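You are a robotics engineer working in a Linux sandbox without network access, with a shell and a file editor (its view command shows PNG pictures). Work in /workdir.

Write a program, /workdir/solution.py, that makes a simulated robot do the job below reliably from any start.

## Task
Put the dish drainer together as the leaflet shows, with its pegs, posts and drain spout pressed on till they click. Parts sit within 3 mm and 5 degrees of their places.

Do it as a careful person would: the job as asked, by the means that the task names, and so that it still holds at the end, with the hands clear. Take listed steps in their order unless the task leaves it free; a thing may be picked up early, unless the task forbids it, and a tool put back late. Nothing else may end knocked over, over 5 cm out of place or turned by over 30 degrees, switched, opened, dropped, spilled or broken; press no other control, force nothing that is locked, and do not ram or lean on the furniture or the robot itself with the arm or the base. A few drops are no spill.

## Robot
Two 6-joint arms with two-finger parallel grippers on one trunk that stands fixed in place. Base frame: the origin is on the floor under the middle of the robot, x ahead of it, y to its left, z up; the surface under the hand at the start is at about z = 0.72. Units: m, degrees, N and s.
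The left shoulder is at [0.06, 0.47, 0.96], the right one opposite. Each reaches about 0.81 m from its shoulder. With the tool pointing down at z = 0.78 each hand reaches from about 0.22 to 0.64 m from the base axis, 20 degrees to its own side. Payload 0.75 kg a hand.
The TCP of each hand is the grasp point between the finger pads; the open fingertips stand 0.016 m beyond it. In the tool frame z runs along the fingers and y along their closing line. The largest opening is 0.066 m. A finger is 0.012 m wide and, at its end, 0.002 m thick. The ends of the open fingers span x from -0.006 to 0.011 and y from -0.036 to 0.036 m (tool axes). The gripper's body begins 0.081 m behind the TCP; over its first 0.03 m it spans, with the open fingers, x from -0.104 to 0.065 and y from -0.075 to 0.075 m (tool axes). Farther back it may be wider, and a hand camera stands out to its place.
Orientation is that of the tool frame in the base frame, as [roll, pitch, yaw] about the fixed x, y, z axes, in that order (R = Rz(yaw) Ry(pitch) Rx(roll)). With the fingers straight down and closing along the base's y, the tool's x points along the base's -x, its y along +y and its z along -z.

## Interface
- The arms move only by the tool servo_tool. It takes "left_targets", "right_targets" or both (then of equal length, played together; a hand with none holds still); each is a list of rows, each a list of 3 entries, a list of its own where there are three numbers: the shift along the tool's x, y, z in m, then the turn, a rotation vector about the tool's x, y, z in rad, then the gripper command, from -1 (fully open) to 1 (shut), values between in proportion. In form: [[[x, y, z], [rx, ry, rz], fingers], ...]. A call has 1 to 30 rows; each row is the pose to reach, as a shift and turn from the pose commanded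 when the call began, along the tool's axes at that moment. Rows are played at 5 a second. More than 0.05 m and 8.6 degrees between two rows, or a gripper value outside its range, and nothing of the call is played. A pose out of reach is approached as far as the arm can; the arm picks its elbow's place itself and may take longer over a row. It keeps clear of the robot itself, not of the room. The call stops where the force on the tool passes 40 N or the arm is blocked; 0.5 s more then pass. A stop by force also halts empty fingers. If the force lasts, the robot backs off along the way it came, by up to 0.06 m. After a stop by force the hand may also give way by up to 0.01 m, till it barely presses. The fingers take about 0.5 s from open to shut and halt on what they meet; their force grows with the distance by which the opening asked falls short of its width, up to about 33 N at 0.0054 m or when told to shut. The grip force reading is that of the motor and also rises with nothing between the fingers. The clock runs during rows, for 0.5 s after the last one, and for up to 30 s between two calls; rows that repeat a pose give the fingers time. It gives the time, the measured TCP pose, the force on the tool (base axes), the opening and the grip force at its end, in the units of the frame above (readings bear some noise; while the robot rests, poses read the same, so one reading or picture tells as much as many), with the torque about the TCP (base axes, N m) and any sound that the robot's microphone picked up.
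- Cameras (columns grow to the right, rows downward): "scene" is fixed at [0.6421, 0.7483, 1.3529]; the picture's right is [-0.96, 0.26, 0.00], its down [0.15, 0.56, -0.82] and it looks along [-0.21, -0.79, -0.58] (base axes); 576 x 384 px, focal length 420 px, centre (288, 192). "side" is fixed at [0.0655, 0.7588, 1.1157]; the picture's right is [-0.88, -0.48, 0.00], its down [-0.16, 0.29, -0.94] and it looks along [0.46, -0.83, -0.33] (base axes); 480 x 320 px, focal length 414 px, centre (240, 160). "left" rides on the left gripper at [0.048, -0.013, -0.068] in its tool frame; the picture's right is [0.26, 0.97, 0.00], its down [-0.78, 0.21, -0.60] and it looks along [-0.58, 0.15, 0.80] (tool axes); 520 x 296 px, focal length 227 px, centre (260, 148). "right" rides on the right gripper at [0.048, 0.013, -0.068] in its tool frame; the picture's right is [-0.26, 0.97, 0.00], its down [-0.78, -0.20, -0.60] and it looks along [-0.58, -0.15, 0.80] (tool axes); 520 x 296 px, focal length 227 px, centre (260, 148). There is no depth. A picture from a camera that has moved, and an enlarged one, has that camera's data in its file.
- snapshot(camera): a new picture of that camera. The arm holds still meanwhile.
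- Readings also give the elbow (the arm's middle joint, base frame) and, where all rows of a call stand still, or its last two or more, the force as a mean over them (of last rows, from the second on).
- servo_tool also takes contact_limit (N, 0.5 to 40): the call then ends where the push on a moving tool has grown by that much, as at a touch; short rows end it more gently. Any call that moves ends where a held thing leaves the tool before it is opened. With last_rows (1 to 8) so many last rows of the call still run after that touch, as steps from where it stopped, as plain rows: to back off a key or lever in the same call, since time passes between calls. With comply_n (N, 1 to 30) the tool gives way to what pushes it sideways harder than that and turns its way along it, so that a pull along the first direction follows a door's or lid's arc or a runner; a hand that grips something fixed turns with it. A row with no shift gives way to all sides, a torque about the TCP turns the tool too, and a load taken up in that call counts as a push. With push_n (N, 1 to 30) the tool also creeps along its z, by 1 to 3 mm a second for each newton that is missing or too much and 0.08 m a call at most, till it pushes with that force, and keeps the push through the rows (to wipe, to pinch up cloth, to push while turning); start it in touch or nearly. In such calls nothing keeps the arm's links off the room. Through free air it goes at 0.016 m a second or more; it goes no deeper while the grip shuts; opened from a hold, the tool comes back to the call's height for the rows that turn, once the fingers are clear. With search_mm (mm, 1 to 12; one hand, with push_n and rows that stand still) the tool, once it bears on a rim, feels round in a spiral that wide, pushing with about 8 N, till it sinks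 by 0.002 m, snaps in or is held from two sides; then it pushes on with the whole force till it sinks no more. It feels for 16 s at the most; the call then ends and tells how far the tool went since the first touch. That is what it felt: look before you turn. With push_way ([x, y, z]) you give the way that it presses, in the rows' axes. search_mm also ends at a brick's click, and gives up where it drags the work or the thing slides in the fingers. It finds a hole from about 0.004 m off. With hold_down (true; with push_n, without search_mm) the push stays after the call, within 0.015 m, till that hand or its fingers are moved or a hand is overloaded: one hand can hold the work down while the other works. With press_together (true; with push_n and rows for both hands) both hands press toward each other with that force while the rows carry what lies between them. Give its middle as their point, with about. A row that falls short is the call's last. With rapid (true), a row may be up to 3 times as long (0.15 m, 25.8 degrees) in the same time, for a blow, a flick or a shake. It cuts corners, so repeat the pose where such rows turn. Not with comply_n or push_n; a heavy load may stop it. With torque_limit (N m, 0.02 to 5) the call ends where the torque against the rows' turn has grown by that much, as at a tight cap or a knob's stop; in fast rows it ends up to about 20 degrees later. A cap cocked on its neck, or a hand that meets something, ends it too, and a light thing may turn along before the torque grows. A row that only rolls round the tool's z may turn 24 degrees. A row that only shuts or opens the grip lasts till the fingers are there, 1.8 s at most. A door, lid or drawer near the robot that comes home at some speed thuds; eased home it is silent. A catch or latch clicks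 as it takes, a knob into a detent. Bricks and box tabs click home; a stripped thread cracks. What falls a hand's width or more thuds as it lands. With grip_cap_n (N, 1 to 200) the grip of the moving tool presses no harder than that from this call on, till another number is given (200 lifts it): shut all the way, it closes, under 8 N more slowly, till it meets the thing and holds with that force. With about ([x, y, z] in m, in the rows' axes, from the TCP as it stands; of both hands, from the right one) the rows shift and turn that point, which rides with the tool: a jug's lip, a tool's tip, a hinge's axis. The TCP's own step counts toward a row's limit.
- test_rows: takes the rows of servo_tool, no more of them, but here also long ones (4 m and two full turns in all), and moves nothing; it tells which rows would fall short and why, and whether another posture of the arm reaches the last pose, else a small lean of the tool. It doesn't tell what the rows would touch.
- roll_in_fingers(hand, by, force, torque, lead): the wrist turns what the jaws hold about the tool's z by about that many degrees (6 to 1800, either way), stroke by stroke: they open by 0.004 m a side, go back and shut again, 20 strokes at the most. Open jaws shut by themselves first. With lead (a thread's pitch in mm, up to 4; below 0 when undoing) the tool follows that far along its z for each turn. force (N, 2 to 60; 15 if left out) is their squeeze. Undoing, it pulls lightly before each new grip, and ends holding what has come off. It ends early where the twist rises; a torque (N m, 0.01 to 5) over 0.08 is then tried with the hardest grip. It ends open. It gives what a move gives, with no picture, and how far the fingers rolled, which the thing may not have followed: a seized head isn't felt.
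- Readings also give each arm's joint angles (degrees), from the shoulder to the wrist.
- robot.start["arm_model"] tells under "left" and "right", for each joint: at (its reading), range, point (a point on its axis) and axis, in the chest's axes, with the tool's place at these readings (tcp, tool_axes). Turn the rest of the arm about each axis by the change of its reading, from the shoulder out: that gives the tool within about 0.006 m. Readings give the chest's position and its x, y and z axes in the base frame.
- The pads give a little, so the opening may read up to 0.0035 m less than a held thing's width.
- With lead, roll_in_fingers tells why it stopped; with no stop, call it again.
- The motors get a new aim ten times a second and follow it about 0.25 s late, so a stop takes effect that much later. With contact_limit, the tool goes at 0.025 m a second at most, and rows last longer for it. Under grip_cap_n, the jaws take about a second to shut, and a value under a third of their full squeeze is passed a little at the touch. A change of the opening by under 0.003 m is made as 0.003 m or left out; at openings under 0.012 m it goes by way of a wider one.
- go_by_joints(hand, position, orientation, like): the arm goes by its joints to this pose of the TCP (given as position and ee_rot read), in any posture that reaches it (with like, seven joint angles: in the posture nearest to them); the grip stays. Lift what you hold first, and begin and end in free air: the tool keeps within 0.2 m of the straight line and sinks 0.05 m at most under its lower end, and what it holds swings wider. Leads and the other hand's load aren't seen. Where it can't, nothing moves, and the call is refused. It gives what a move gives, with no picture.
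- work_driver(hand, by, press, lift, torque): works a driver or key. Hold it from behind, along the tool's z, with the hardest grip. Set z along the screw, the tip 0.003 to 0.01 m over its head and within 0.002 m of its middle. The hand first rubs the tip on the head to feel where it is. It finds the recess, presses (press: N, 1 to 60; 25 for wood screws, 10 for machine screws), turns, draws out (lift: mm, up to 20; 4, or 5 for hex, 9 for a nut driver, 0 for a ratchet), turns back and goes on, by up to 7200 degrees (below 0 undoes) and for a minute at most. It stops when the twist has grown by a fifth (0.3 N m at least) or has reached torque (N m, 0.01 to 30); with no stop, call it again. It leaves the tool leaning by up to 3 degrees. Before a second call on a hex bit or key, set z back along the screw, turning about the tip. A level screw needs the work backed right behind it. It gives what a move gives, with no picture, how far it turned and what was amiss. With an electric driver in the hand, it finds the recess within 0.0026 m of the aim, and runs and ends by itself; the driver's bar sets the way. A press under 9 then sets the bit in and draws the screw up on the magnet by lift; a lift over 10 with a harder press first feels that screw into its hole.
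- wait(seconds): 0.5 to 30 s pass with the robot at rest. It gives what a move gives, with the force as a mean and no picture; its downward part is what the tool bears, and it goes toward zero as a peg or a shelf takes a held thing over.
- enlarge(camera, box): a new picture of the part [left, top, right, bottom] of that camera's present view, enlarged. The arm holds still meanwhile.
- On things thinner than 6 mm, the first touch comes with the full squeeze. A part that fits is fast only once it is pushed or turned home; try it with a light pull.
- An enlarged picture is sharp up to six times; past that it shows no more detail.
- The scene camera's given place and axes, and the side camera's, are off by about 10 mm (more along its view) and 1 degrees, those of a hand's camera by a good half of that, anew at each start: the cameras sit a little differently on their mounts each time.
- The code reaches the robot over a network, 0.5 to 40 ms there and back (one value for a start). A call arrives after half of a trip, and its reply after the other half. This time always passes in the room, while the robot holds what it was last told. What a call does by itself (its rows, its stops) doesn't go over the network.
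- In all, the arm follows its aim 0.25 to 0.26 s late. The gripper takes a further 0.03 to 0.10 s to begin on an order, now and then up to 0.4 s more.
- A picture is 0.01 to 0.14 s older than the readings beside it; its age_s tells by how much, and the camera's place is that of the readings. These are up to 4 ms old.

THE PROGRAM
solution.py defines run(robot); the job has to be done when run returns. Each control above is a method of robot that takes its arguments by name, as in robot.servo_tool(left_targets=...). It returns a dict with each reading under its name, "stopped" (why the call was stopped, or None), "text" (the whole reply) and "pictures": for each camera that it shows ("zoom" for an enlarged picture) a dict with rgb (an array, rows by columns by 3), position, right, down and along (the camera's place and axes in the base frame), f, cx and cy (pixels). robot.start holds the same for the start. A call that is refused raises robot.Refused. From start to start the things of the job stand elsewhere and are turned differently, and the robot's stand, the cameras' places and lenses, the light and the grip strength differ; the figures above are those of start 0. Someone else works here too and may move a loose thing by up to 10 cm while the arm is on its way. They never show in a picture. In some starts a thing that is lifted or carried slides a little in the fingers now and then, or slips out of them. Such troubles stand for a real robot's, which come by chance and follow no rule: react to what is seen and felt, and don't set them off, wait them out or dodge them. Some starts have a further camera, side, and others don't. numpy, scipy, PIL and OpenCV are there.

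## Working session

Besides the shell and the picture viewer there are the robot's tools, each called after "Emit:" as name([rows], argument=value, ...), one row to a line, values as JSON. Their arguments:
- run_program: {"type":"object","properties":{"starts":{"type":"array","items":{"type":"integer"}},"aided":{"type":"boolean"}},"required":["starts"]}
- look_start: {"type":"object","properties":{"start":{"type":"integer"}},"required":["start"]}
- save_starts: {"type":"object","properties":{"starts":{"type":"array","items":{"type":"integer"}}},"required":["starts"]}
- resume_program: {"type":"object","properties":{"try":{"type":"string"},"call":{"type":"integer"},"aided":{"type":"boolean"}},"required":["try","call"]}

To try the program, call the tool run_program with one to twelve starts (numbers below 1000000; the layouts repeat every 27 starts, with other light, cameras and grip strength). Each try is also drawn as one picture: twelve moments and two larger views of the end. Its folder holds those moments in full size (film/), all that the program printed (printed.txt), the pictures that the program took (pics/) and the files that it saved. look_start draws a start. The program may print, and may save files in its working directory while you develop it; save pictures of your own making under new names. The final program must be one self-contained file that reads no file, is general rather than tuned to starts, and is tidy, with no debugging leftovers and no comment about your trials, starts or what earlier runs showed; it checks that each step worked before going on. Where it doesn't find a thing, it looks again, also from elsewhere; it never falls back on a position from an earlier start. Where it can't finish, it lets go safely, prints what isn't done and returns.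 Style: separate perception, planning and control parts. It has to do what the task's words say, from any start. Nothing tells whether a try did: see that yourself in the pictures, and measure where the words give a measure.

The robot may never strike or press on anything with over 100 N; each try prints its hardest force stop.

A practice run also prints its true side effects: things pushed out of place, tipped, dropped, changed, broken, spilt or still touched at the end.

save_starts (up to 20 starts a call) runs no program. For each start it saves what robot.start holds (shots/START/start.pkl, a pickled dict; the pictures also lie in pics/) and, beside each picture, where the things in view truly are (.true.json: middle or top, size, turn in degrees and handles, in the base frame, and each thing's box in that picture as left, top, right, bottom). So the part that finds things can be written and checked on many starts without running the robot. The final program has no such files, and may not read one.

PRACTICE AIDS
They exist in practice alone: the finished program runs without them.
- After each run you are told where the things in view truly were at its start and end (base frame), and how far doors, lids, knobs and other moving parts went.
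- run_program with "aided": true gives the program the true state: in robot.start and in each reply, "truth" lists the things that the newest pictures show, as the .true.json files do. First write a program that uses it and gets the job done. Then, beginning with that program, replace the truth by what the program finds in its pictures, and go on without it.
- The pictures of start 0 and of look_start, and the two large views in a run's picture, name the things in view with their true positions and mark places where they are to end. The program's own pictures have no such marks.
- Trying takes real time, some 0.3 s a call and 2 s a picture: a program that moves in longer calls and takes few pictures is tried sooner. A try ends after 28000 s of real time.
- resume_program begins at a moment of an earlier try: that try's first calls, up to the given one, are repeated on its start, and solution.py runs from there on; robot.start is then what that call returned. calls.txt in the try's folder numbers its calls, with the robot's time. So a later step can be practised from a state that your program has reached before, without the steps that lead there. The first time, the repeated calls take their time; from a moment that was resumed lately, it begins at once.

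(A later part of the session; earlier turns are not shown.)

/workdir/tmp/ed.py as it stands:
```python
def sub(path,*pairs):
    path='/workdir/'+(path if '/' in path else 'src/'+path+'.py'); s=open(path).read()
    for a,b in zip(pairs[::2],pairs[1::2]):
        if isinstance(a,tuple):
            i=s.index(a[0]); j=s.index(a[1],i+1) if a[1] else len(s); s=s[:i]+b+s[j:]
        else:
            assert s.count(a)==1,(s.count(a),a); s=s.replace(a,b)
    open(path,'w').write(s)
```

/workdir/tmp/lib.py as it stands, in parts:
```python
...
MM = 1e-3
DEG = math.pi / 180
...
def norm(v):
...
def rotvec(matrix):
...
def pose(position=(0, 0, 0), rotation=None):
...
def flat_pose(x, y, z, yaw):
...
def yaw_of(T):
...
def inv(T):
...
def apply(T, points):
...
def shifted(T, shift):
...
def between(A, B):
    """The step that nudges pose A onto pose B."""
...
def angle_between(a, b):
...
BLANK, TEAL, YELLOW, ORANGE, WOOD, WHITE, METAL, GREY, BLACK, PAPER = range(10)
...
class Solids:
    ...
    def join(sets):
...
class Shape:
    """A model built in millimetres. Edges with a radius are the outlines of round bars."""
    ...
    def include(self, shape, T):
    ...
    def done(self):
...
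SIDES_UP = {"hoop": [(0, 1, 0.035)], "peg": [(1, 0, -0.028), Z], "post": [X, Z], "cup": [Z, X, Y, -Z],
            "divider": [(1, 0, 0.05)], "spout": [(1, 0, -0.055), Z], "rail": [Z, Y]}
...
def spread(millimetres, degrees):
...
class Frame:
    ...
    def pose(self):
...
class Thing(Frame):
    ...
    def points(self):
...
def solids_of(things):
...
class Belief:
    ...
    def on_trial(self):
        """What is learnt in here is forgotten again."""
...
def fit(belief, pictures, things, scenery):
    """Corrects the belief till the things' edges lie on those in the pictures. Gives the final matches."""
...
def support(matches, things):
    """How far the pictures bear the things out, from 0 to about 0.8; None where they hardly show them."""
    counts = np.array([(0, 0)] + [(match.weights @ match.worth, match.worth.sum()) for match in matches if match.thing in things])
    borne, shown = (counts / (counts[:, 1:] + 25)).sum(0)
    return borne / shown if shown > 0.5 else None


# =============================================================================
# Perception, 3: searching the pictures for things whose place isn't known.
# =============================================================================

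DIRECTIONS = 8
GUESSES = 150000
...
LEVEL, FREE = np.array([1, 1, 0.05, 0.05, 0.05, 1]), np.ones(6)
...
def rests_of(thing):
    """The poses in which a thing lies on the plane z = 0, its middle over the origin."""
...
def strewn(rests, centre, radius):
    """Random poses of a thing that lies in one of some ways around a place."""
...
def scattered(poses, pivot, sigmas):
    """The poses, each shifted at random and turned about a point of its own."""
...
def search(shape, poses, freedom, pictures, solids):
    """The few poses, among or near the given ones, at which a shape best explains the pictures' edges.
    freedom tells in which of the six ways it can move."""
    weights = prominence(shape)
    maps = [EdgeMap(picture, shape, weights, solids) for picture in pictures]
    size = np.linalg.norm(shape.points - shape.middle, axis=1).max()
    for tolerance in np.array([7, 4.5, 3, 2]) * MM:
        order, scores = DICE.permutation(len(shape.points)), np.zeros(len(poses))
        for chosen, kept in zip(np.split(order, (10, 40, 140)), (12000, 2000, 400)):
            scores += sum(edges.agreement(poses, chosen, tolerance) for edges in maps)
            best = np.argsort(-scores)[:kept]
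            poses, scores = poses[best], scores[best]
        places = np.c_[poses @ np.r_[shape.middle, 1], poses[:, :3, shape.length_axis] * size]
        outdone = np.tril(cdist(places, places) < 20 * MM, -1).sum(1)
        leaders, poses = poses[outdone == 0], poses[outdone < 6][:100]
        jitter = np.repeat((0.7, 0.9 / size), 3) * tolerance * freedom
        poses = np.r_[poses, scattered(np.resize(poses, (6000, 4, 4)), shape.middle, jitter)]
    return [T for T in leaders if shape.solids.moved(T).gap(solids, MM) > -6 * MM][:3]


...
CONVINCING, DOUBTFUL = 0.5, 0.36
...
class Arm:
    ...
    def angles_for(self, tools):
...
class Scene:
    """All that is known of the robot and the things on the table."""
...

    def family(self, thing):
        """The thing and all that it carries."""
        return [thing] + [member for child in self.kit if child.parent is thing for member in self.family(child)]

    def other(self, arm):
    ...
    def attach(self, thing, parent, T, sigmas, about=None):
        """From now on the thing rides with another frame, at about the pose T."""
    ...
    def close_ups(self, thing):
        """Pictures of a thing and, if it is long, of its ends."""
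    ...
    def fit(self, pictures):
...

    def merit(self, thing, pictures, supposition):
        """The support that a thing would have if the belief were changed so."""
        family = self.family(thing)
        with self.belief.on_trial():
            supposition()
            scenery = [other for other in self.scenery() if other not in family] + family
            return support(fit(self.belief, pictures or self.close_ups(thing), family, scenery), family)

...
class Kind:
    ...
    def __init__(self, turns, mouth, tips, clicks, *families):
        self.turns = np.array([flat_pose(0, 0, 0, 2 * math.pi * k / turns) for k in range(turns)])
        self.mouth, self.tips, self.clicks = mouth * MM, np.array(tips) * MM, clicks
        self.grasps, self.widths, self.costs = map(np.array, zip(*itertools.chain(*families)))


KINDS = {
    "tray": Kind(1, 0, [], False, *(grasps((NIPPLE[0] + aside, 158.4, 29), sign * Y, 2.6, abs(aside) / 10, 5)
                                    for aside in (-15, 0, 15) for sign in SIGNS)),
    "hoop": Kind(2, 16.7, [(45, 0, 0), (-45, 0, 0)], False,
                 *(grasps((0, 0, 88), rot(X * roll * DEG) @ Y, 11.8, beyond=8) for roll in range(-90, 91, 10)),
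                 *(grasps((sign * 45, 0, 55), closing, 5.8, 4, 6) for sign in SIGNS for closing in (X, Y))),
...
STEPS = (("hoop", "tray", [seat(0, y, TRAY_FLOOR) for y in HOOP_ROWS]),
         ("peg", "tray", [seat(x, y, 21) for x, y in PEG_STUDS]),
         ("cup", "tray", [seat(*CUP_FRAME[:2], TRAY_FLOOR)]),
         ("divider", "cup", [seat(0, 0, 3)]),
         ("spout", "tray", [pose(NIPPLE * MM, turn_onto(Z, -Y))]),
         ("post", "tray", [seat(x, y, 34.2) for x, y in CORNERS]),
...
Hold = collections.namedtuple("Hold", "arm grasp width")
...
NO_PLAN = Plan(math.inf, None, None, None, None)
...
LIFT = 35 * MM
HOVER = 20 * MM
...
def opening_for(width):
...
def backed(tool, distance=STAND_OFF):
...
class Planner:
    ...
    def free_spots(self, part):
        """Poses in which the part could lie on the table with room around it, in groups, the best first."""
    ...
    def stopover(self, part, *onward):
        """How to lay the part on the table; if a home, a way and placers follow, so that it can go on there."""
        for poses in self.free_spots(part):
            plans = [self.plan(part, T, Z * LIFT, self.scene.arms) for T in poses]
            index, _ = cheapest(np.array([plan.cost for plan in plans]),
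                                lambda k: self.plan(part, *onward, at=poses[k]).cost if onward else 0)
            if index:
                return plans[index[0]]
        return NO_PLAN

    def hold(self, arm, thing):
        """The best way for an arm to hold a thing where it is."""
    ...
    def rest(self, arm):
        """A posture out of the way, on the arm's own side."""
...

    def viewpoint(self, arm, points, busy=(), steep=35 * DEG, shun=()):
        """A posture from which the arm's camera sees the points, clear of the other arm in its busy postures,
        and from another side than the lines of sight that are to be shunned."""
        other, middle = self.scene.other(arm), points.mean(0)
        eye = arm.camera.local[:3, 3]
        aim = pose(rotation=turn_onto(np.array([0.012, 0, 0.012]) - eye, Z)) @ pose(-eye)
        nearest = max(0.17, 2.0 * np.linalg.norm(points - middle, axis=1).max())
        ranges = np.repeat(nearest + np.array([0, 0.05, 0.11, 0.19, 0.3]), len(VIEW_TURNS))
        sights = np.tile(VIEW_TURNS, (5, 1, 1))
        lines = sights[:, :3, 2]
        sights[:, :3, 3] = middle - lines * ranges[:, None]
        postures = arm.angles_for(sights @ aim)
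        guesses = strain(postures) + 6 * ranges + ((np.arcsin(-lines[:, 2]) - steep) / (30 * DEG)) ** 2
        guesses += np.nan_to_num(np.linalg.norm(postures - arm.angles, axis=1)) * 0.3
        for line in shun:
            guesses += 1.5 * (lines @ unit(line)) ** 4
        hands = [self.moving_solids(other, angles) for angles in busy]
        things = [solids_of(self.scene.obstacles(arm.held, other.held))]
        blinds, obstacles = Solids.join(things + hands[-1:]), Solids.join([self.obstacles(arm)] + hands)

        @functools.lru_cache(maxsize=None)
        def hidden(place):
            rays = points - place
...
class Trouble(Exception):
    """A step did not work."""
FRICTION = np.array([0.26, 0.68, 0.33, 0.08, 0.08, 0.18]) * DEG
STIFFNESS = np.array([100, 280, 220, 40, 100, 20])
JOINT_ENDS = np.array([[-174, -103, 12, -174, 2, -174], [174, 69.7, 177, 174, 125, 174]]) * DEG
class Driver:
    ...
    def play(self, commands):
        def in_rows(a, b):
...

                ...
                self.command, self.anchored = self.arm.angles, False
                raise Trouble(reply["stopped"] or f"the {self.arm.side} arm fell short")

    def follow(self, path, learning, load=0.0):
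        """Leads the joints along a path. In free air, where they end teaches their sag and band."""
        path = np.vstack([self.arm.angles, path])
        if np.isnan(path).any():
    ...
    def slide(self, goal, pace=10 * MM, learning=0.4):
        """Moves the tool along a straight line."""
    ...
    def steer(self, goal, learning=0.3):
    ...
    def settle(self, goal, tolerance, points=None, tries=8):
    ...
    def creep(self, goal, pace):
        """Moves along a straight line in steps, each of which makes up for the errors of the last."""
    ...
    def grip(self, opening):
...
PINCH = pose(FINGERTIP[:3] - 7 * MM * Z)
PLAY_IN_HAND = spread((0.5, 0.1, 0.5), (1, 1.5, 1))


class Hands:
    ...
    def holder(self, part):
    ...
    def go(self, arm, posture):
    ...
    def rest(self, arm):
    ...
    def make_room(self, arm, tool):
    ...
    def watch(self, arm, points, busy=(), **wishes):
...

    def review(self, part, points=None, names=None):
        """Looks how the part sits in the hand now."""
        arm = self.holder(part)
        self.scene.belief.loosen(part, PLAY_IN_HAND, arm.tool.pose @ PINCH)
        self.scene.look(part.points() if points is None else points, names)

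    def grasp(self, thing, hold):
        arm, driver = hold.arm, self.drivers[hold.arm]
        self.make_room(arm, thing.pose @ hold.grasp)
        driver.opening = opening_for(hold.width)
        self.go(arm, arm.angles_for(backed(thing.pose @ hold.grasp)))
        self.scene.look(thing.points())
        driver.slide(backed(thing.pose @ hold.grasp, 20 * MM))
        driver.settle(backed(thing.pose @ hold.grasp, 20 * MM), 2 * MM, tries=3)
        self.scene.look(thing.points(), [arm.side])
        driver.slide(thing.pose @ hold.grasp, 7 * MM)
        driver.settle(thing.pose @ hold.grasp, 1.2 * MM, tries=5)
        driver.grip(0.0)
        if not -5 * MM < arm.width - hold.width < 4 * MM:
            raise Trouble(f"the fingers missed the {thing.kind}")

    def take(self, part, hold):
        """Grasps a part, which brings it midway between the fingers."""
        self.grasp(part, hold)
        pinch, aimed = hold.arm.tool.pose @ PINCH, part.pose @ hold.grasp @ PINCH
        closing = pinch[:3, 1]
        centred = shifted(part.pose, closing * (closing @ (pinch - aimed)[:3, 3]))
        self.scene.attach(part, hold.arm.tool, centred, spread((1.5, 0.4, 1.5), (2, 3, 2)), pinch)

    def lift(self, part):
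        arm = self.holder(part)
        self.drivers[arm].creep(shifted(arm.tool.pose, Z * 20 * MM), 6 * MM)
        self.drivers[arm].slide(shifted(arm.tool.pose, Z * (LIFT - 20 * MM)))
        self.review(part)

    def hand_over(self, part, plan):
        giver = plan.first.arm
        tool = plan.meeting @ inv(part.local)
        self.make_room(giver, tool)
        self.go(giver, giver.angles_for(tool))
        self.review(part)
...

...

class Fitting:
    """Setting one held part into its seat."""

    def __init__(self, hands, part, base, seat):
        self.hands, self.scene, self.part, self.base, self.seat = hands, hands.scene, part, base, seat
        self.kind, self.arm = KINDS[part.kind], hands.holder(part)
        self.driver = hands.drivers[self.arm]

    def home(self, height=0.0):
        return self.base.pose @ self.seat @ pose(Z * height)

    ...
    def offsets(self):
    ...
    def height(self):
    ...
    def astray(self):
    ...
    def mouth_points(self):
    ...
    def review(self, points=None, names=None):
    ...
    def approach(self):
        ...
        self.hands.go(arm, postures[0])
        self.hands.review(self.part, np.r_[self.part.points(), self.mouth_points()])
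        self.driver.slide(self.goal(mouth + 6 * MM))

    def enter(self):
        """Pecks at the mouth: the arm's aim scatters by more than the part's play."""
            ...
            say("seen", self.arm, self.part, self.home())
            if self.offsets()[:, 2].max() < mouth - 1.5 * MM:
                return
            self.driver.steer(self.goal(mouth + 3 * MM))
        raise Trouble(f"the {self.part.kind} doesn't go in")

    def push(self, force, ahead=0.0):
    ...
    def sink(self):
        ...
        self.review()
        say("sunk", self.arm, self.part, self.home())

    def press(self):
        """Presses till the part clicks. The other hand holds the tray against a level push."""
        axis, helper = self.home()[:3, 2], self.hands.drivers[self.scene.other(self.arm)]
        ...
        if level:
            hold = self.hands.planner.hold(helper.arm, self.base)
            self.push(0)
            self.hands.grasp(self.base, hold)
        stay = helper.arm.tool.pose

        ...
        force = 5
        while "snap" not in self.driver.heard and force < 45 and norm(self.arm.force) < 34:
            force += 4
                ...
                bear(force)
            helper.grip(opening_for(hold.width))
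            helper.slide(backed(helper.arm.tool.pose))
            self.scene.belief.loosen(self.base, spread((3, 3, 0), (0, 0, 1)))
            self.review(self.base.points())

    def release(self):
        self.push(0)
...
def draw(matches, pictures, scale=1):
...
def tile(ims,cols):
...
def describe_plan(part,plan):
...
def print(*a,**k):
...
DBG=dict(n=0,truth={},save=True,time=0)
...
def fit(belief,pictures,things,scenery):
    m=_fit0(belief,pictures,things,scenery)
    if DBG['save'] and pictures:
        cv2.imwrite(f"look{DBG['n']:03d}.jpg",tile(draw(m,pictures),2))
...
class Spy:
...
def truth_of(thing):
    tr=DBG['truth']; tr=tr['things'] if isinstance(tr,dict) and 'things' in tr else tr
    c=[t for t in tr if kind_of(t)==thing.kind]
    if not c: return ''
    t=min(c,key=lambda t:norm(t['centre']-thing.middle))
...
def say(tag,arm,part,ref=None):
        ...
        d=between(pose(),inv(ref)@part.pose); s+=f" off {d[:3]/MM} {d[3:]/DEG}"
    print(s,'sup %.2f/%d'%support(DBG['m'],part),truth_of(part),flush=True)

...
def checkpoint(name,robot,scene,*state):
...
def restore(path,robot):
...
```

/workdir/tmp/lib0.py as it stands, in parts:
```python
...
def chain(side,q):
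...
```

```bash
cd /workdir/tmp && python3 - <<'E'
from ed import *
sub('k_plan','steep=35 * DEG, shun=()):','steep=35 * DEG, shun=(), height=0.0):',
'''        for line in shun:''','''        guesses[(sights @ aim)[:, 2, 3] < self.scene.table.pose[2, 3] + height] = np.inf
        for line in shun:''',
'''        """How to lay the part on the table; if a home, a way and placers follow, so that it can go on there."""
        for poses in self.free_spots(part):''','''        """How to lay the part on the table; if a home, a way and placers follow, so that it can go on there."""
        if not any(arm.held is part or self.hold(arm, part) for arm in self.scene.arms):
            return NO_PLAN
        for poses in self.free_spots(part):''')
sub('f_vision','''    return borne / shown if shown > 0.5 else None
''','''    return borne / shown if shown > 0.5 else None


def coverage(matches, thing):
    """The share of a thing's edge points that some picture bears out."""
    borne = {k for match in matches if match.thing is thing for k in match.indices[match.weights > 0.4]}
    return len(borne) / len(thing.shape.points)
''')
sub('g_scene',('    def merit(self',None),'''    def try_out(self, thing, supposition, pictures, closely=False):
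        """How well the pictures would show the thing, if the belief were changed by a supposition."""
        family = self.family(thing)
        scenery = [other for other in self.scenery() if other not in family] + family
        with self.belief.on_trial():
            supposition()
            matches = fit(self.belief, pictures, family, scenery)
            if not closely:
                return support(matches, family)
            matches = fit(self.belief, self.close_ups(thing), family, scenery)
            return (support(matches, family) or 0) * min(coverage(matches, thing) / 0.4, 1)

    def follow(self, thing, pictures, slacks, about=None):
        """Follows a thing that may have moved by one of these amounts. Tells whether it still seems to be there."""
        loosen = functools.partial(self.belief.loosen, thing, about=pose(thing.middle) if about is None else about)
        merits = [self.try_out(thing, functools.partial(loosen, slack), pictures) for slack in slacks]
        if merits[0] is None:
            loosen(slacks[0])
        elif (best := max(merit or 0 for merit in merits)) > DOUBTFUL:
            loosen(next(slack for slack, merit in zip(slacks, merits) if (merit or 0) > best - 0.025))
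        else:
            return False
        self.fit(pictures)
        return True

    def find(self, thing, guesses, freedom, pictures):
        """Searches for a thing around the guessed poses, and believes what its close-ups bear out."""
        family, whole = self.family(thing), Shape(BLANK)
        for member in family:
            whole.include(member.shape, inv(thing.pose) @ member.pose)
        solids = solids_of(other for other in self.scenery() if other not in family)
        # The cameras don't agree with each other till they have seen one thing together.
        groups = [pictures] if self.things else [[picture] for picture in pictures]
        found = [search(whole.done(), guesses, freedom, group, solids) for group in groups if group]
        poses = [T for rank in itertools.zip_longest(*found) for T in rank if T is not None][:4]
        if thing.kind == "cup":  # Only the ribs inside tell its sides apart.
            poses += [T @ flat_pose(0, 0, 0, math.pi / 2) for T in poses[:1]]
        suppositions = [functools.partial(self.attach, thing, thing.parent, T, spread(3, 2) * freedom * (1 if self.things else 8))
                        for T in poses]
        merits = [self.try_out(thing, supposition, pictures, closely=True) for supposition in suppositions]
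        if max(merits, default=0) < CONVINCING:
            return False
        suppositions[np.argmax(merits)]()
        self.missing = [other for other in self.missing if other is not thing]
        self.fit(pictures)
        self.fit(self.close_ups(thing))
        return True

    def lose(self, thing):
        self.attach(thing, self.table, thing.pose, spread(1, 1))
        if thing not in self.missing:
            self.missing.append(thing)
''',
'''    def family(self, thing):''','''    def first(self, kind):
        return next(thing for thing in self.kit if thing.kind == kind)

    def family(self, thing):''')
sub('fa_find','''        leaders, poses = poses[outdone == 0], poses''','''        leaders, poses = poses[(outdone == 0) & (scores > max(0.7 * scores[0], 8))], poses''')
sub('j_parts','''        self.grasps, self.widths, self.costs = map(np.array, zip(*itertools.chain(*families)))
''','''        self.grasps, self.widths, self.costs = map(np.array, zip(*itertools.chain(*families)))

    def nearest(self, home, T):
        """Of the poses that look like home, the one nearest to T."""
        return max(home @ self.turns, key=lambda turned: turned[:3, 0] @ T[:3, 0])
''')
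sub('m_control','''                raise Trouble(reply["stopped"] or f"the {self.arm.side} arm fell short")
''','''                raise Trouble(reply["stopped"] or f"the {self.arm.side} arm fell short")
            for arm in self.scene.arms:
                if arm.held and arm.width < EMPTY:
                    raise Trouble(f"the {arm.held.kind} slipped out")
''','STIFFNESS =','EMPTY = 1 * MM\nSTIFFNESS =')
sub('n_skill','PLAY_IN_HAND = spread((0.5, 0.1, 0.5), (1, 1.5, 1))\n','''SLACKS_IN_HAND = spread((0.5, 0.1, 0.5), (1, 1.5, 1)), spread((3, 0.5, 3), (3, 6, 3))
SLACKS_ON_TABLE = spread(0.2, 0.05) * LEVEL, spread(4, 2) * LEVEL
SLACKS_IN_SEAT = spread(0.3, 0.5), spread(3, 5)
''',
('    def review(self, part, points=None, names=None):','    def take('),'''    def review(self, part, points=None, names=None):
        """Looks how the part sits in the hand now."""
        scene, pinch = self.scene, self.holder(part).tool.pose @ PINCH
        if scene.follow(part, scene.pictures(part.points() if points is None else points, names), SLACKS_IN_HAND, pinch):
            return
        pivot = (inv(part.pose) @ pinch)[:3, 3]
        guesses = pinch @ scattered(np.tile(inv(pinch) @ part.pose, (GUESSES // 3, 1, 1)), pivot, spread((7, 1, 7), (8, 30, 8)))
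        around = np.vstack([apply(T, part.shape.points[::10]) for T in guesses[:30]])
        if not scene.find(part, guesses, FREE, scene.pictures(around)):
            raise Trouble(f"the {part.kind} isn't to be made out in the hand")

    def confirm(self, thing, names=None):
        """Looks whether a thing is still where it was."""
        if any(arm.held is thing for arm in self.scene.arms):
            return self.review(thing, names=names)
        level = thing.parent is self.scene.table and thing.pose[2, 2] > 0.999
        if not self.scene.follow(thing, self.scene.pictures(thing.points(), names), SLACKS_ON_TABLE if level else SLACKS_IN_SEAT):
            if names:
                return self.confirm(thing)
            self.scene.lose(thing)
            raise Trouble(f"the {thing.kind} isn't where it was")

    def grasp(self, thing, hold):
        arm, driver = hold.arm, self.drivers[hold.arm]
        self.make_room(arm, thing.pose @ hold.grasp)
        driver.opening = opening_for(hold.width)
        self.go(arm, arm.angles_for(backed(thing.pose @ hold.grasp)))
        if isinstance(thing.parent, Thing):
            self.confirm(thing.parent)
        self.confirm(thing)
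        driver.slide(backed(thing.pose @ hold.grasp, 20 * MM))
        driver.settle(backed(thing.pose @ hold.grasp, 20 * MM), 2 * MM, tries=3)
        self.confirm(thing, [arm.side])
        driver.slide(thing.pose @ hold.grasp, 7 * MM)
        driver.settle(thing.pose @ hold.grasp, 1.2 * MM, tries=5)
        driver.grip(0.0)
        if not max(hold.width - 5 * MM, EMPTY) < arm.width < hold.width + 4 * MM:
            raise Trouble(f"the fingers missed the {thing.kind}")

''',
'''        self.scene.attach(part, hold.arm.tool, centred, spread((1.5, 0.4, 1.5), (2, 3, 2)), pinch)
''','''        self.scene.attach(part, hold.arm.tool, centred, spread((1.5, 0.4, 1.5), (2, 3, 2)), pinch)
        if part.kind == "rail":  # Grasped askew, it may turn flat against the pads.
            self.scene.belief.loosen(part, np.r_[0, 0, 0, X * hold.grasp[2, 1] * 0.7], part.pose @ pose(part.shape.middle))
''',
('    def hand_over(','class Fitting'),'''    def carry(self, part, target):
        arm = self.holder(part)
        self.make_room(arm, target @ inv(part.local))
        self.go(arm, arm.angles_for(target @ inv(part.local)))
        self.review(part)

    def let_go(self, arm, onto=None):
        """Opens a little at first, so that a part settles between the fingers, and backs away."""
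        driver, width = self.drivers[arm], arm.width
        if arm.held:
            driver.grip(width + 5.5 * MM)
            self.scene.attach(arm.held, onto or self.scene.table, arm.held.pose, spread(1, 2))
        driver.grip(opening_for(width))
        driver.slide(backed(arm.tool.pose))

    def hand_over(self, part, plan):
        giver = self.holder(part)
        self.carry(part, plan.meeting)
        self.check_hold(part, plan.first)
        self.take(part, plan.second)
        self.let_go(giver)
        self.review(part)

    def check_hold(self, part, hold):
        step = between(hold.grasp, inv(part.local))
        if norm(step[:3]) > 7 * MM or norm(step[3:]) > 10 * DEG:
            raise Trouble(f"the {part.kind} has slid in the fingers")

    def lay_down(self, part, target):
        arm = self.holder(part)
        self.carry(part, shifted(target, Z * LIFT))
        self.drivers[arm].slide(shifted(target, Z * 8 * MM) @ inv(part.local))
        self.drivers[arm].creep(target @ inv(part.local), 2.5 * MM)
        self.let_go(arm)
        self.confirm(part)


''',
('    def __init__(self, hands, part, base, seat):','    def home('),'''    def __init__(self, hands, part, base, seat):
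        self.hands, self.scene, self.part, self.base, self.seat = hands, hands.scene, part, base, seat
        self.kind, self.arm = KINDS[part.kind], hands.holder(part)
        self.driver, self.hold = hands.drivers[self.arm], Hold(self.arm, inv(part.local), self.arm.width)

''',
'''        self.hands.review(self.part, np.r_[self.part.points(), self.mouth_points()])
''','''        self.hands.confirm(self.scene.first("tray"))
        self.hands.review(self.part, np.r_[self.part.points(), self.mouth_points()])
        self.hands.check_hold(self.part, self.hold)
''',
'''            if self.offsets()[:, 2].max() < mouth - 1.5 * MM:
                return
            self.driver.steer(self.goal(mouth + 3 * MM))
''','''            if self.offsets()[:, 2].max() < mouth - 1.5 * MM and self.astray() < 3 * MM:
                return
            self.driver.steer(self.goal(mouth + 3 * MM))
            self.hands.check_hold(self.part, self.hold)
''',
'''        say("sunk", self.arm, self.part, self.home())
''','''        say("sunk", self.arm, self.part, self.home())
        if self.height() > (8 if self.kind.clicks else 2.5) * MM:
            raise Trouble(f"the {self.part.kind} sticks on its way in")
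''',
'''            hold = self.hands.planner.hold(helper.arm, self.base)
''','''            hold = self.hands.planner.hold(helper.arm, self.base)
            if not hold:
                raise Trouble("the tray can't be held")
''',
'''while "snap" not in self.driver.heard and''','''while not self.clicked() and''',
'''            helper.grip(opening_for(hold.width))
            helper.slide(backed(helper.arm.tool.pose))
''','''            self.hands.let_go(helper.arm)
''',
('    def release(self):',None),'''    def clicked(self):
        return any(re.search("snap|click", driver.heard) for driver in self.hands.drivers.values())

    def withdraw(self):
        out = self.kind.mouth + HOVER - self.height()
        if out > 0 and self.astray() < 15 * MM and self.arm.width > EMPTY:
            self.driver.creep(shifted(self.arm.tool.pose, self.home()[:3, 2] * out), 5 * MM)

    def run(self, entered):
        for driver in self.hands.drivers.values():
            driver.heard = ""
        try:
            if not entered:
                self.approach()
                self.enter()
            self.sink()
            if self.kind.clicks:
                self.press()
        except Trouble:
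            if not self.clicked():
                self.withdraw()
                raise
            self.hands.recover()
        self.push(0)
        self.hands.let_go(self.arm, self.base)
''',
'''    def lay_down(self''','''    def recover(self):
        """Notes what has slipped out, and frees the hands that are shut on anything but their own part."""
        for arm in self.scene.arms:
            if arm.held and arm.width < EMPTY:
                self.scene.lose(arm.held)
        for arm, driver in self.drivers.items():
            with contextlib.suppress(Trouble):
                if bool(arm.held) == bool(driver.opening):
                    self.let_go(arm)

    def lay_down(self''')
E
cat > ../src/p_task.py <<'E'


# =============================================================================
# Control, 3: looking round the table, and the job step by step.
# =============================================================================

LOOKOUTS = ((0.47, 0), (0.42, 0.34), (0.5, -0.34), (0.7, 0), (0.28, -0.15), (0.28, 0.15), (0.66, 0.42), (0.66, -0.42),
            (0.32, 0.55), (0.32, -0.55))
FIELD = 0.2
OVER_EVERYTHING = 0.31


class Lookout:
    def __init__(self, hands):
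        self.hands, self.scene = hands, hands.scene

    def scan(self, spot, radius, steep, height, anyhow):
        """Turns the free hands' cameras on a patch of the table and searches it for what is missing."""
        scene, lines = self.scene, []
        centre = np.r_[spot[:2], scene.table.pose[2, 3]]
        patch = centre + np.mgrid[-1:1:7j, -1:1:7j, 0:1:2j].reshape(3, -1).T * (radius, radius, 0.04) + Z * 0.02
        for arm in sorted(scene.arms, key=lambda arm: norm(arm.base.pose[:3, 3] - centre)):
            with contextlib.suppress(Trouble):
                if arm.held:
                    self.hands.rest(arm)
                else:
                    self.hands.watch(arm, centre + 0.7 * (patch - centre), steep=steep, shun=lines, height=height)
                    lines.append(centre - arm.camera.pose[:3, 3])
        pictures = scene.pictures(centre + 1.3 * (patch - centre))
        scene.fit(pictures)
        for thing in sorted(scene.missing, key=scene.kit.index):
            guesses = strewn(rests_of(thing)[:None if anyhow else 1], centre, radius)
            found = scene.find(thing, guesses, LEVEL, pictures)
            if not found and anyhow and thing.kind in SIDES_UP:
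                guesses = scattered(pose(Z * 22 * MM) @ guesses, thing.shape.middle, spread((0, 0, 10), 12))
                scene.find(thing, guesses, FREE, pictures)
            if not scene.things:
                break

    def survey(self):
        """Finds the whole kit, from high up as long as it isn't known what stands where."""
        for steep, spot in itertools.product((65, 45), LOOKOUTS):
            if self.scene.missing:
                self.scan(spot, FIELD, steep * DEG, OVER_EVERYTHING, anyhow=steep < 60)

    def seek(self):
        """Looks for lost things: near where they were, from several sides, and then everywhere."""
        for thing in list(self.scene.missing):
            near = [(thing.middle, radius, steep) for radius, steep in ((0.11, 65), (FIELD, 65), (0.07, 40), (0.11, 80))]
            for spot, radius, steep in near + [(spot, FIELD, 60) for spot in LOOKOUTS]:
                if thing in self.scene.missing:
                    self.scan(spot, radius, steep * DEG, 0.16, anyhow=True)

    def check(self):
        """Makes sure that nothing has been moved meanwhile."""
        scene = self.scene
        loose = [thing for thing in scene.things if thing.parent is scene.table and scene.family(thing)[-1].kind in KINDS]
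        matches = scene.fit(scene.pictures(np.vstack([thing.points()[::5] for thing in scene.things])))
        for thing in loose:
            if (support(matches, scene.family(thing)) or 0) < CONVINCING:
                with contextlib.suppress(Trouble):
                    self.hands.confirm(thing)
        self.seek()


class Place:
    """A seat that the leaflet shows, and the part that has been put there."""

    def __init__(self, kind, base, seat):
        self.kind, self.base, self.seat = kind, base, seat
        self.part, self.tries = None, 0

    @property
    def home(self):
        return self.base.pose @ self.seat

    def offset(self, part):
        return inv(KINDS[self.kind].nearest(self.home, part.pose)) @ part.pose

    def entered(self, part):
        kind = KINDS[self.kind]
        tips = apply(self.offset(part), kind.tips) - kind.tips
        return np.abs(tips[:, :2]).max() < 4 * MM and tips[:, 2].max() < kind.mouth - 3 * MM and self.offset(part)[2, 2] > 0.95

    def fits(self, part):
        """Whether the part sits well; after several tries, whether it is within the job's bounds at all."""
        offset, share = self.offset(part), 0.65 if self.tries < 4 else 1
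        turn = angle_between(offset[:3, 2], Z) if len(KINDS[self.kind].turns) > 4 else norm(rotvec(offset))
        return norm(apply(offset, part.shape.middle) - part.shape.middle) < share * 3 * MM and turn < share * 5 * DEG


class Job:
    MOST_TRIES = 10

    def __init__(self, robot):
        self.scene = Scene(robot)
        self.planner = Planner(self.scene)
        self.hands = Hands(self.scene, self.planner)
        self.lookout = Lookout(self.hands)
        self.places = [Place(kind, self.scene.first(base), seat) for kind, base, seats in STEPS for seat in seats]

    def held(self):
        return [arm.held for arm in self.scene.arms if arm.held]

    def spares(self, kind):
        used = [place.part for place in self.places]
        return [thing for thing in self.scene.things if thing.kind == kind and thing not in used]

    def goal(self, place):
        """The home, the way to it and the arms that may do it: for a level push the other one holds the tray."""
        axis = place.home[:3, 2]
        placers = [arm for arm in self.scene.arms if axis[2] > 0.5 or self.planner.hold(self.scene.other(arm), place.base)]
        return place.home, axis * (KINDS[place.kind].mouth + HOVER), placers

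    def fetch(self, part, plan, goal):
        """Gets the part into the hand that is to put it. Gives the pose to put it in."""
        for _ in range(4):
            if part in self.held() and not plan.second:
                return plan.seat
            if part in self.held():
                self.hands.hand_over(part, plan)
                plan = plan._replace(first=plan.second, second=None)
            else:
                self.hands.take(part, plan.first)
                self.hands.lift(part)
            revised = self.planner.plan(part, *goal)
            if revised.first and (plan.second or not revised.second):
                plan = revised
            self.hands.check_hold(part, plan.first)
        raise Trouble(f"the {part.kind} doesn't come to lie right in the hand")

    def move_aside(self, part, *onward):
        plan = self.planner.stopover(part, *onward)
        if not plan.first:
            raise Trouble(f"there is no way to handle the {part.kind}")
        self.hands.lay_down(part, self.fetch(part, plan, (plan.seat, Z * LIFT, self.scene.arms)))

    def fill(self, place):
        goal, parts = self.goal(place), self.held() or self.spares(place.kind)
        if not parts or place.base not in self.scene.things:
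            raise Trouble(f"the {place.base.kind if parts else place.kind} isn't to be found")
        parts = [part for part in parts if place.entered(part)] or parts
        part, plan = min(((part, self.planner.plan(part, *goal)) for part in parts),
                         key=lambda choice: choice[1].cost + norm(choice[0].middle - place.home[:3, 3]))
        if not plan.first:
            return self.move_aside(part, *goal)
        entered, base = place.entered(part), place.base.pose
        if entered and not self.held():
            self.hands.take(part, plan.first)
        target = KINDS[place.kind].nearest(goal[0], part.pose) if entered else self.fetch(part, plan, goal)
        Fitting(self.hands, part, place.base, inv(base) @ target).run(entered)
        self.hands.confirm(part)
        place.part = part if place.fits(part) else None

    def inspect(self):
        """Looks over the finished work, and reopens the places whose parts have shifted since."""
        tray = self.scene.first("tray")
        for arm in self.scene.arms:
            self.hands.watch(arm, tray.points()[::20] + Z * 0.04, steep=45 * DEG, height=0.16)
        self.hands.confirm(tray)
        for place in self.places:
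            part, place.part = place.part, None
            self.hands.confirm(part)
            place.part = part if place.fits(part) else None

    def next_place(self):
        return next((place for place in self.places if not place.part), None)

    def work(self):
        self.lookout.survey()
        while (place := self.next_place()) and place.tries < self.MOST_TRIES:
            place.tries += 1
            try:
                self.lookout.check()
                self.fill(place)
                if not self.next_place():
                    self.inspect()
            except Trouble as trouble:
                print(f"Trying the {place.kind} again: {trouble}")
                self.hands.recover()

    def finish(self):
        for part in self.held():
            with contextlib.suppress(Trouble):
                self.move_aside(part)
        for arm in self.scene.arms:
            with contextlib.suppress(Trouble):
                self.hands.rest(arm)
        left = [place.kind for place in self.places if not place.part]
        print("Not done: " + ", ".join(left) if left else "The drainer is put together.")


def run(robot):
    job = Job(robot)
    job.work()
    job.finish()
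E
python3 - <<'E'
from ed import *
sub('exp/dev.py',"'sup %.2f/%d'%support(DBG['m'],part)","'sup %.2f'%(support(DBG['m'],[part]) or -1)",
"    if DBG['save'] and pictures:","    if DBG['save'] and pictures and any(t.kind=='finger' for t in things):",
"""    tr=DBG['truth']; tr=tr['things'] if isinstance(tr,dict) and 'things' in tr else tr
""","""    tr=DBG['truth']; tr=tr['things'] if isinstance(tr,dict) and 'things' in tr else tr
    if thing.kind=='tray': return ''
""")
open('../exp/dev.py','a').write('''
def stamp(): return f"[{DBG['time']:.0f}s L{DBG['n']-1}]"
def wrap_method(cls,name,after):
    f=getattr(cls,name)
    def g(self,*a,**k):
        t=time.time(); r=f(self,*a,**k); DBG['dt']=time.time()-t; after(self,r,*a,**k); return r
    setattr(cls,name,g)
DBG['merits']=[]
def _mer(self,r,thing,sup,pictures,**k):
    DBG['merits'].append(-1 if r is None else round(float(r),2)); DBG['trial']=DBG['m']
wrap_method(Scene,'try_out',_mer)
def _dump(tag,pictures):
    m=DBG.get('trial') or []; ps=list({id(x.picture):x.picture for x in m}.values())[:6] or pictures
    if ps and DBG['save']: DBG['k']=DBG.get('k',0)+1; cv2.imwrite(f"miss{DBG['n']:03d}_{DBG['k']}_{tag.replace(' ','')}.jpg",tile(draw(m,ps),2))
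def _find(self,r,thing,guesses,freedom,pictures):
    if DBG['merits'] or r: print(stamp(),'FOUND' if r else 'no',thing.kind,DBG['merits'],f"{thing.middle/MM} yaw {yaw_of(thing.pose)/DEG:.0f} up {thing.pose[2,2]:.2f} cov {coverage(DBG['m'],thing):.2f}" if r else '',f"{DBG['dt']:.0f}s")
    if not r and DBG['merits']: _dump(thing.kind,pictures)
    DBG['merits']=[]
wrap_method(Scene,'find',_find)
def _follow(self,r,thing,pictures,*a):
    m=DBG['merits']
    if not r or max(m)<0.45 or m[0]<max(m)-0.025: print(stamp(),'follow',thing.kind,m,r)
    if not r: _dump(thing.kind,pictures)
    DBG['merits']=[]
wrap_method(Scene,'follow',_follow)
def before(cls,name,fn):
    f=getattr(cls,name)
    def g(self,*a,**k): fn(self,*a,**k); return f(self,*a,**k)
    setattr(cls,name,g)
before(Lookout,'scan',lambda self,spot,*a,**k: print(stamp(),'scan',np.array(spot),np.array(a),k))
before(Job,'fetch',lambda self,part,plan,goal: print(stamp(),'=====',part.kind,f'{plan.cost:.0f}',describe_plan(part,plan)))
def _filled(self,r,place):
    p=min((t for t in self.scene.kit if t.kind==place.kind),key=lambda t:norm(place.offset(t)[:3,3])); d=between(pose(),place.offset(p))
    print(stamp(),'DONE' if place.part else 'NOT YET',place.kind,d[:3]/MM,d[3:]/DEG,truth_of(p))
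wrap_method(Job,'fill',_filled)
''')
E
cat > ../exp/main.py <<'E'
def _ck(self,place):
    self.scene.robot and checkpoint(f'{self.places.index(place)}{place.kind}',self.scene.robot,self.scene,self)
before(Job,'fill',_ck)
def run(robot):
    robot=Spy(robot); DBG['truth']=robot.start.get('truth',[]); t0=time.time()
    try:
        if RESUME:
            job=restore(RESUME,robot)[1]; Lookout.survey=lambda self:None
        else: job=Job(robot)
        if ONLY is not None and not RESUME: job.places=[job.places[k] for k in ONLY]
        job.work(); job.finish()
    except Exception:
        import traceback; print(traceback.format_exc())
    print('real',time.time()-t0)
RESUME=None
ONLY=None
E
cat > ../build.sh <<'E'
#!/bin/bash
# build.sh [experiment [python line]]  -> solution.py ; always refreshes tmp/lib.py
cd /workdir; export LC_ALL=C; cat src/*.py exp/dev.py > tmp/lib.py
if [ -n "$1" ]; then cat tmp/lib.py exp/$1.py > solution.py; echo "$2" >> solution.py; else cat src/*.py | grep -v '^ *say(' > solution.py; fi
python3 -m py_compile solution.py
E
cd .. && ./build.sh main "ONLY=[10,11,12,13,14,15]" && python3 -m pyflakes solution.py 2>&1 | head
```

```text
python3.13: No module named pyflakes
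```

Emit:
run_program(starts=[8], aided=true)

```text
start 8: the program ran to its end; ended at 1147 s after 2456 calls; force stops 0; side effects: none; picture: runs/021_start8/film.png
truly, at the start (base frame, m): plate hoop middle [0.44, 0.28, 0.775], turned -90.0 degrees; plate hoop middle [0.44, 0.248, 0.775], turned -90.0 degrees; plate hoop middle [0.44, 0.216, 0.775], turned -90.0 degrees; plate hoop middle [0.44, 0.184, 0.775], turned -90.0 degrees; cutlery cup middle [0.324, 0.184, 0.757], turned -45.0 degrees; orange divider middle [0.3, 0.28, 0.774], turned -90.0 degrees; side rail middle [0.229, -0.109, 0.726], turned -91.0 degrees; side rail middle [0.531, -0.088, 0.726], turned -92.0 degrees; yellow tumbler peg middle [0.434, -0.318, 0.778], turned -90.0 degrees; yellow tumbler peg middle [0.434, -0.37, 0.778], turned -90.0 degrees; yellow tumbler peg middle [0.434, -0.422, 0.778], turned -90.0 degrees; white corner post middle [0.486, -0.292, 0.772], turned -90.0 degrees; white corner post middle [0.486, -0.344, 0.772], turned -90.0 degrees; white corner post middle [0.486, -0.396, 0.772], turned -90.0 degrees; white corner post middle [0.486, -0.448, 0.772], turned -90.0 degrees; grey drain spout middle [0.347, -0.384, 0.73], turned -107.0 degrees
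truly, at the end (base frame, m): plate hoop middle [0.44, 0.28, 0.775], turned -90.0 degrees; plate hoop middle [0.44, 0.248, 0.775], turned -90.0 degrees; plate hoop middle [0.44, 0.216, 0.775], turned -90.0 degrees; plate hoop middle [0.44, 0.184, 0.775], turned -90.0 degrees; cutlery cup middle [0.324, 0.184, 0.757], turned -45.0 degrees; orange divider middle [0.3, 0.28, 0.774], turned -90.0 degrees; side rail middle [0.229, -0.109, 0.726], turned -91.0 degrees; side rail middle [0.531, -0.088, 0.726], turned -92.0 degrees; yellow tumbler peg middle [0.434, -0.318, 0.778], turned -90.0 degrees; yellow tumbler peg middle [0.434, -0.37, 0.778], turned -90.0 degrees; yellow tumbler peg middle [0.434, -0.422, 0.778], turned -90.0 degrees; white corner post middle [0.486, -0.292, 0.772], turned -91.0 degrees; white corner post middle [0.486, -0.344, 0.772], turned -90.0 degrees; white corner post middle [0.486, -0.396, 0.772], turned -90.0 degrees; white corner post middle [0.486, -0.448, 0.772], turned -90.0 degrees; grey drain spout middle [0.347, -0.384, 0.73], turned -107.0 degrees
```

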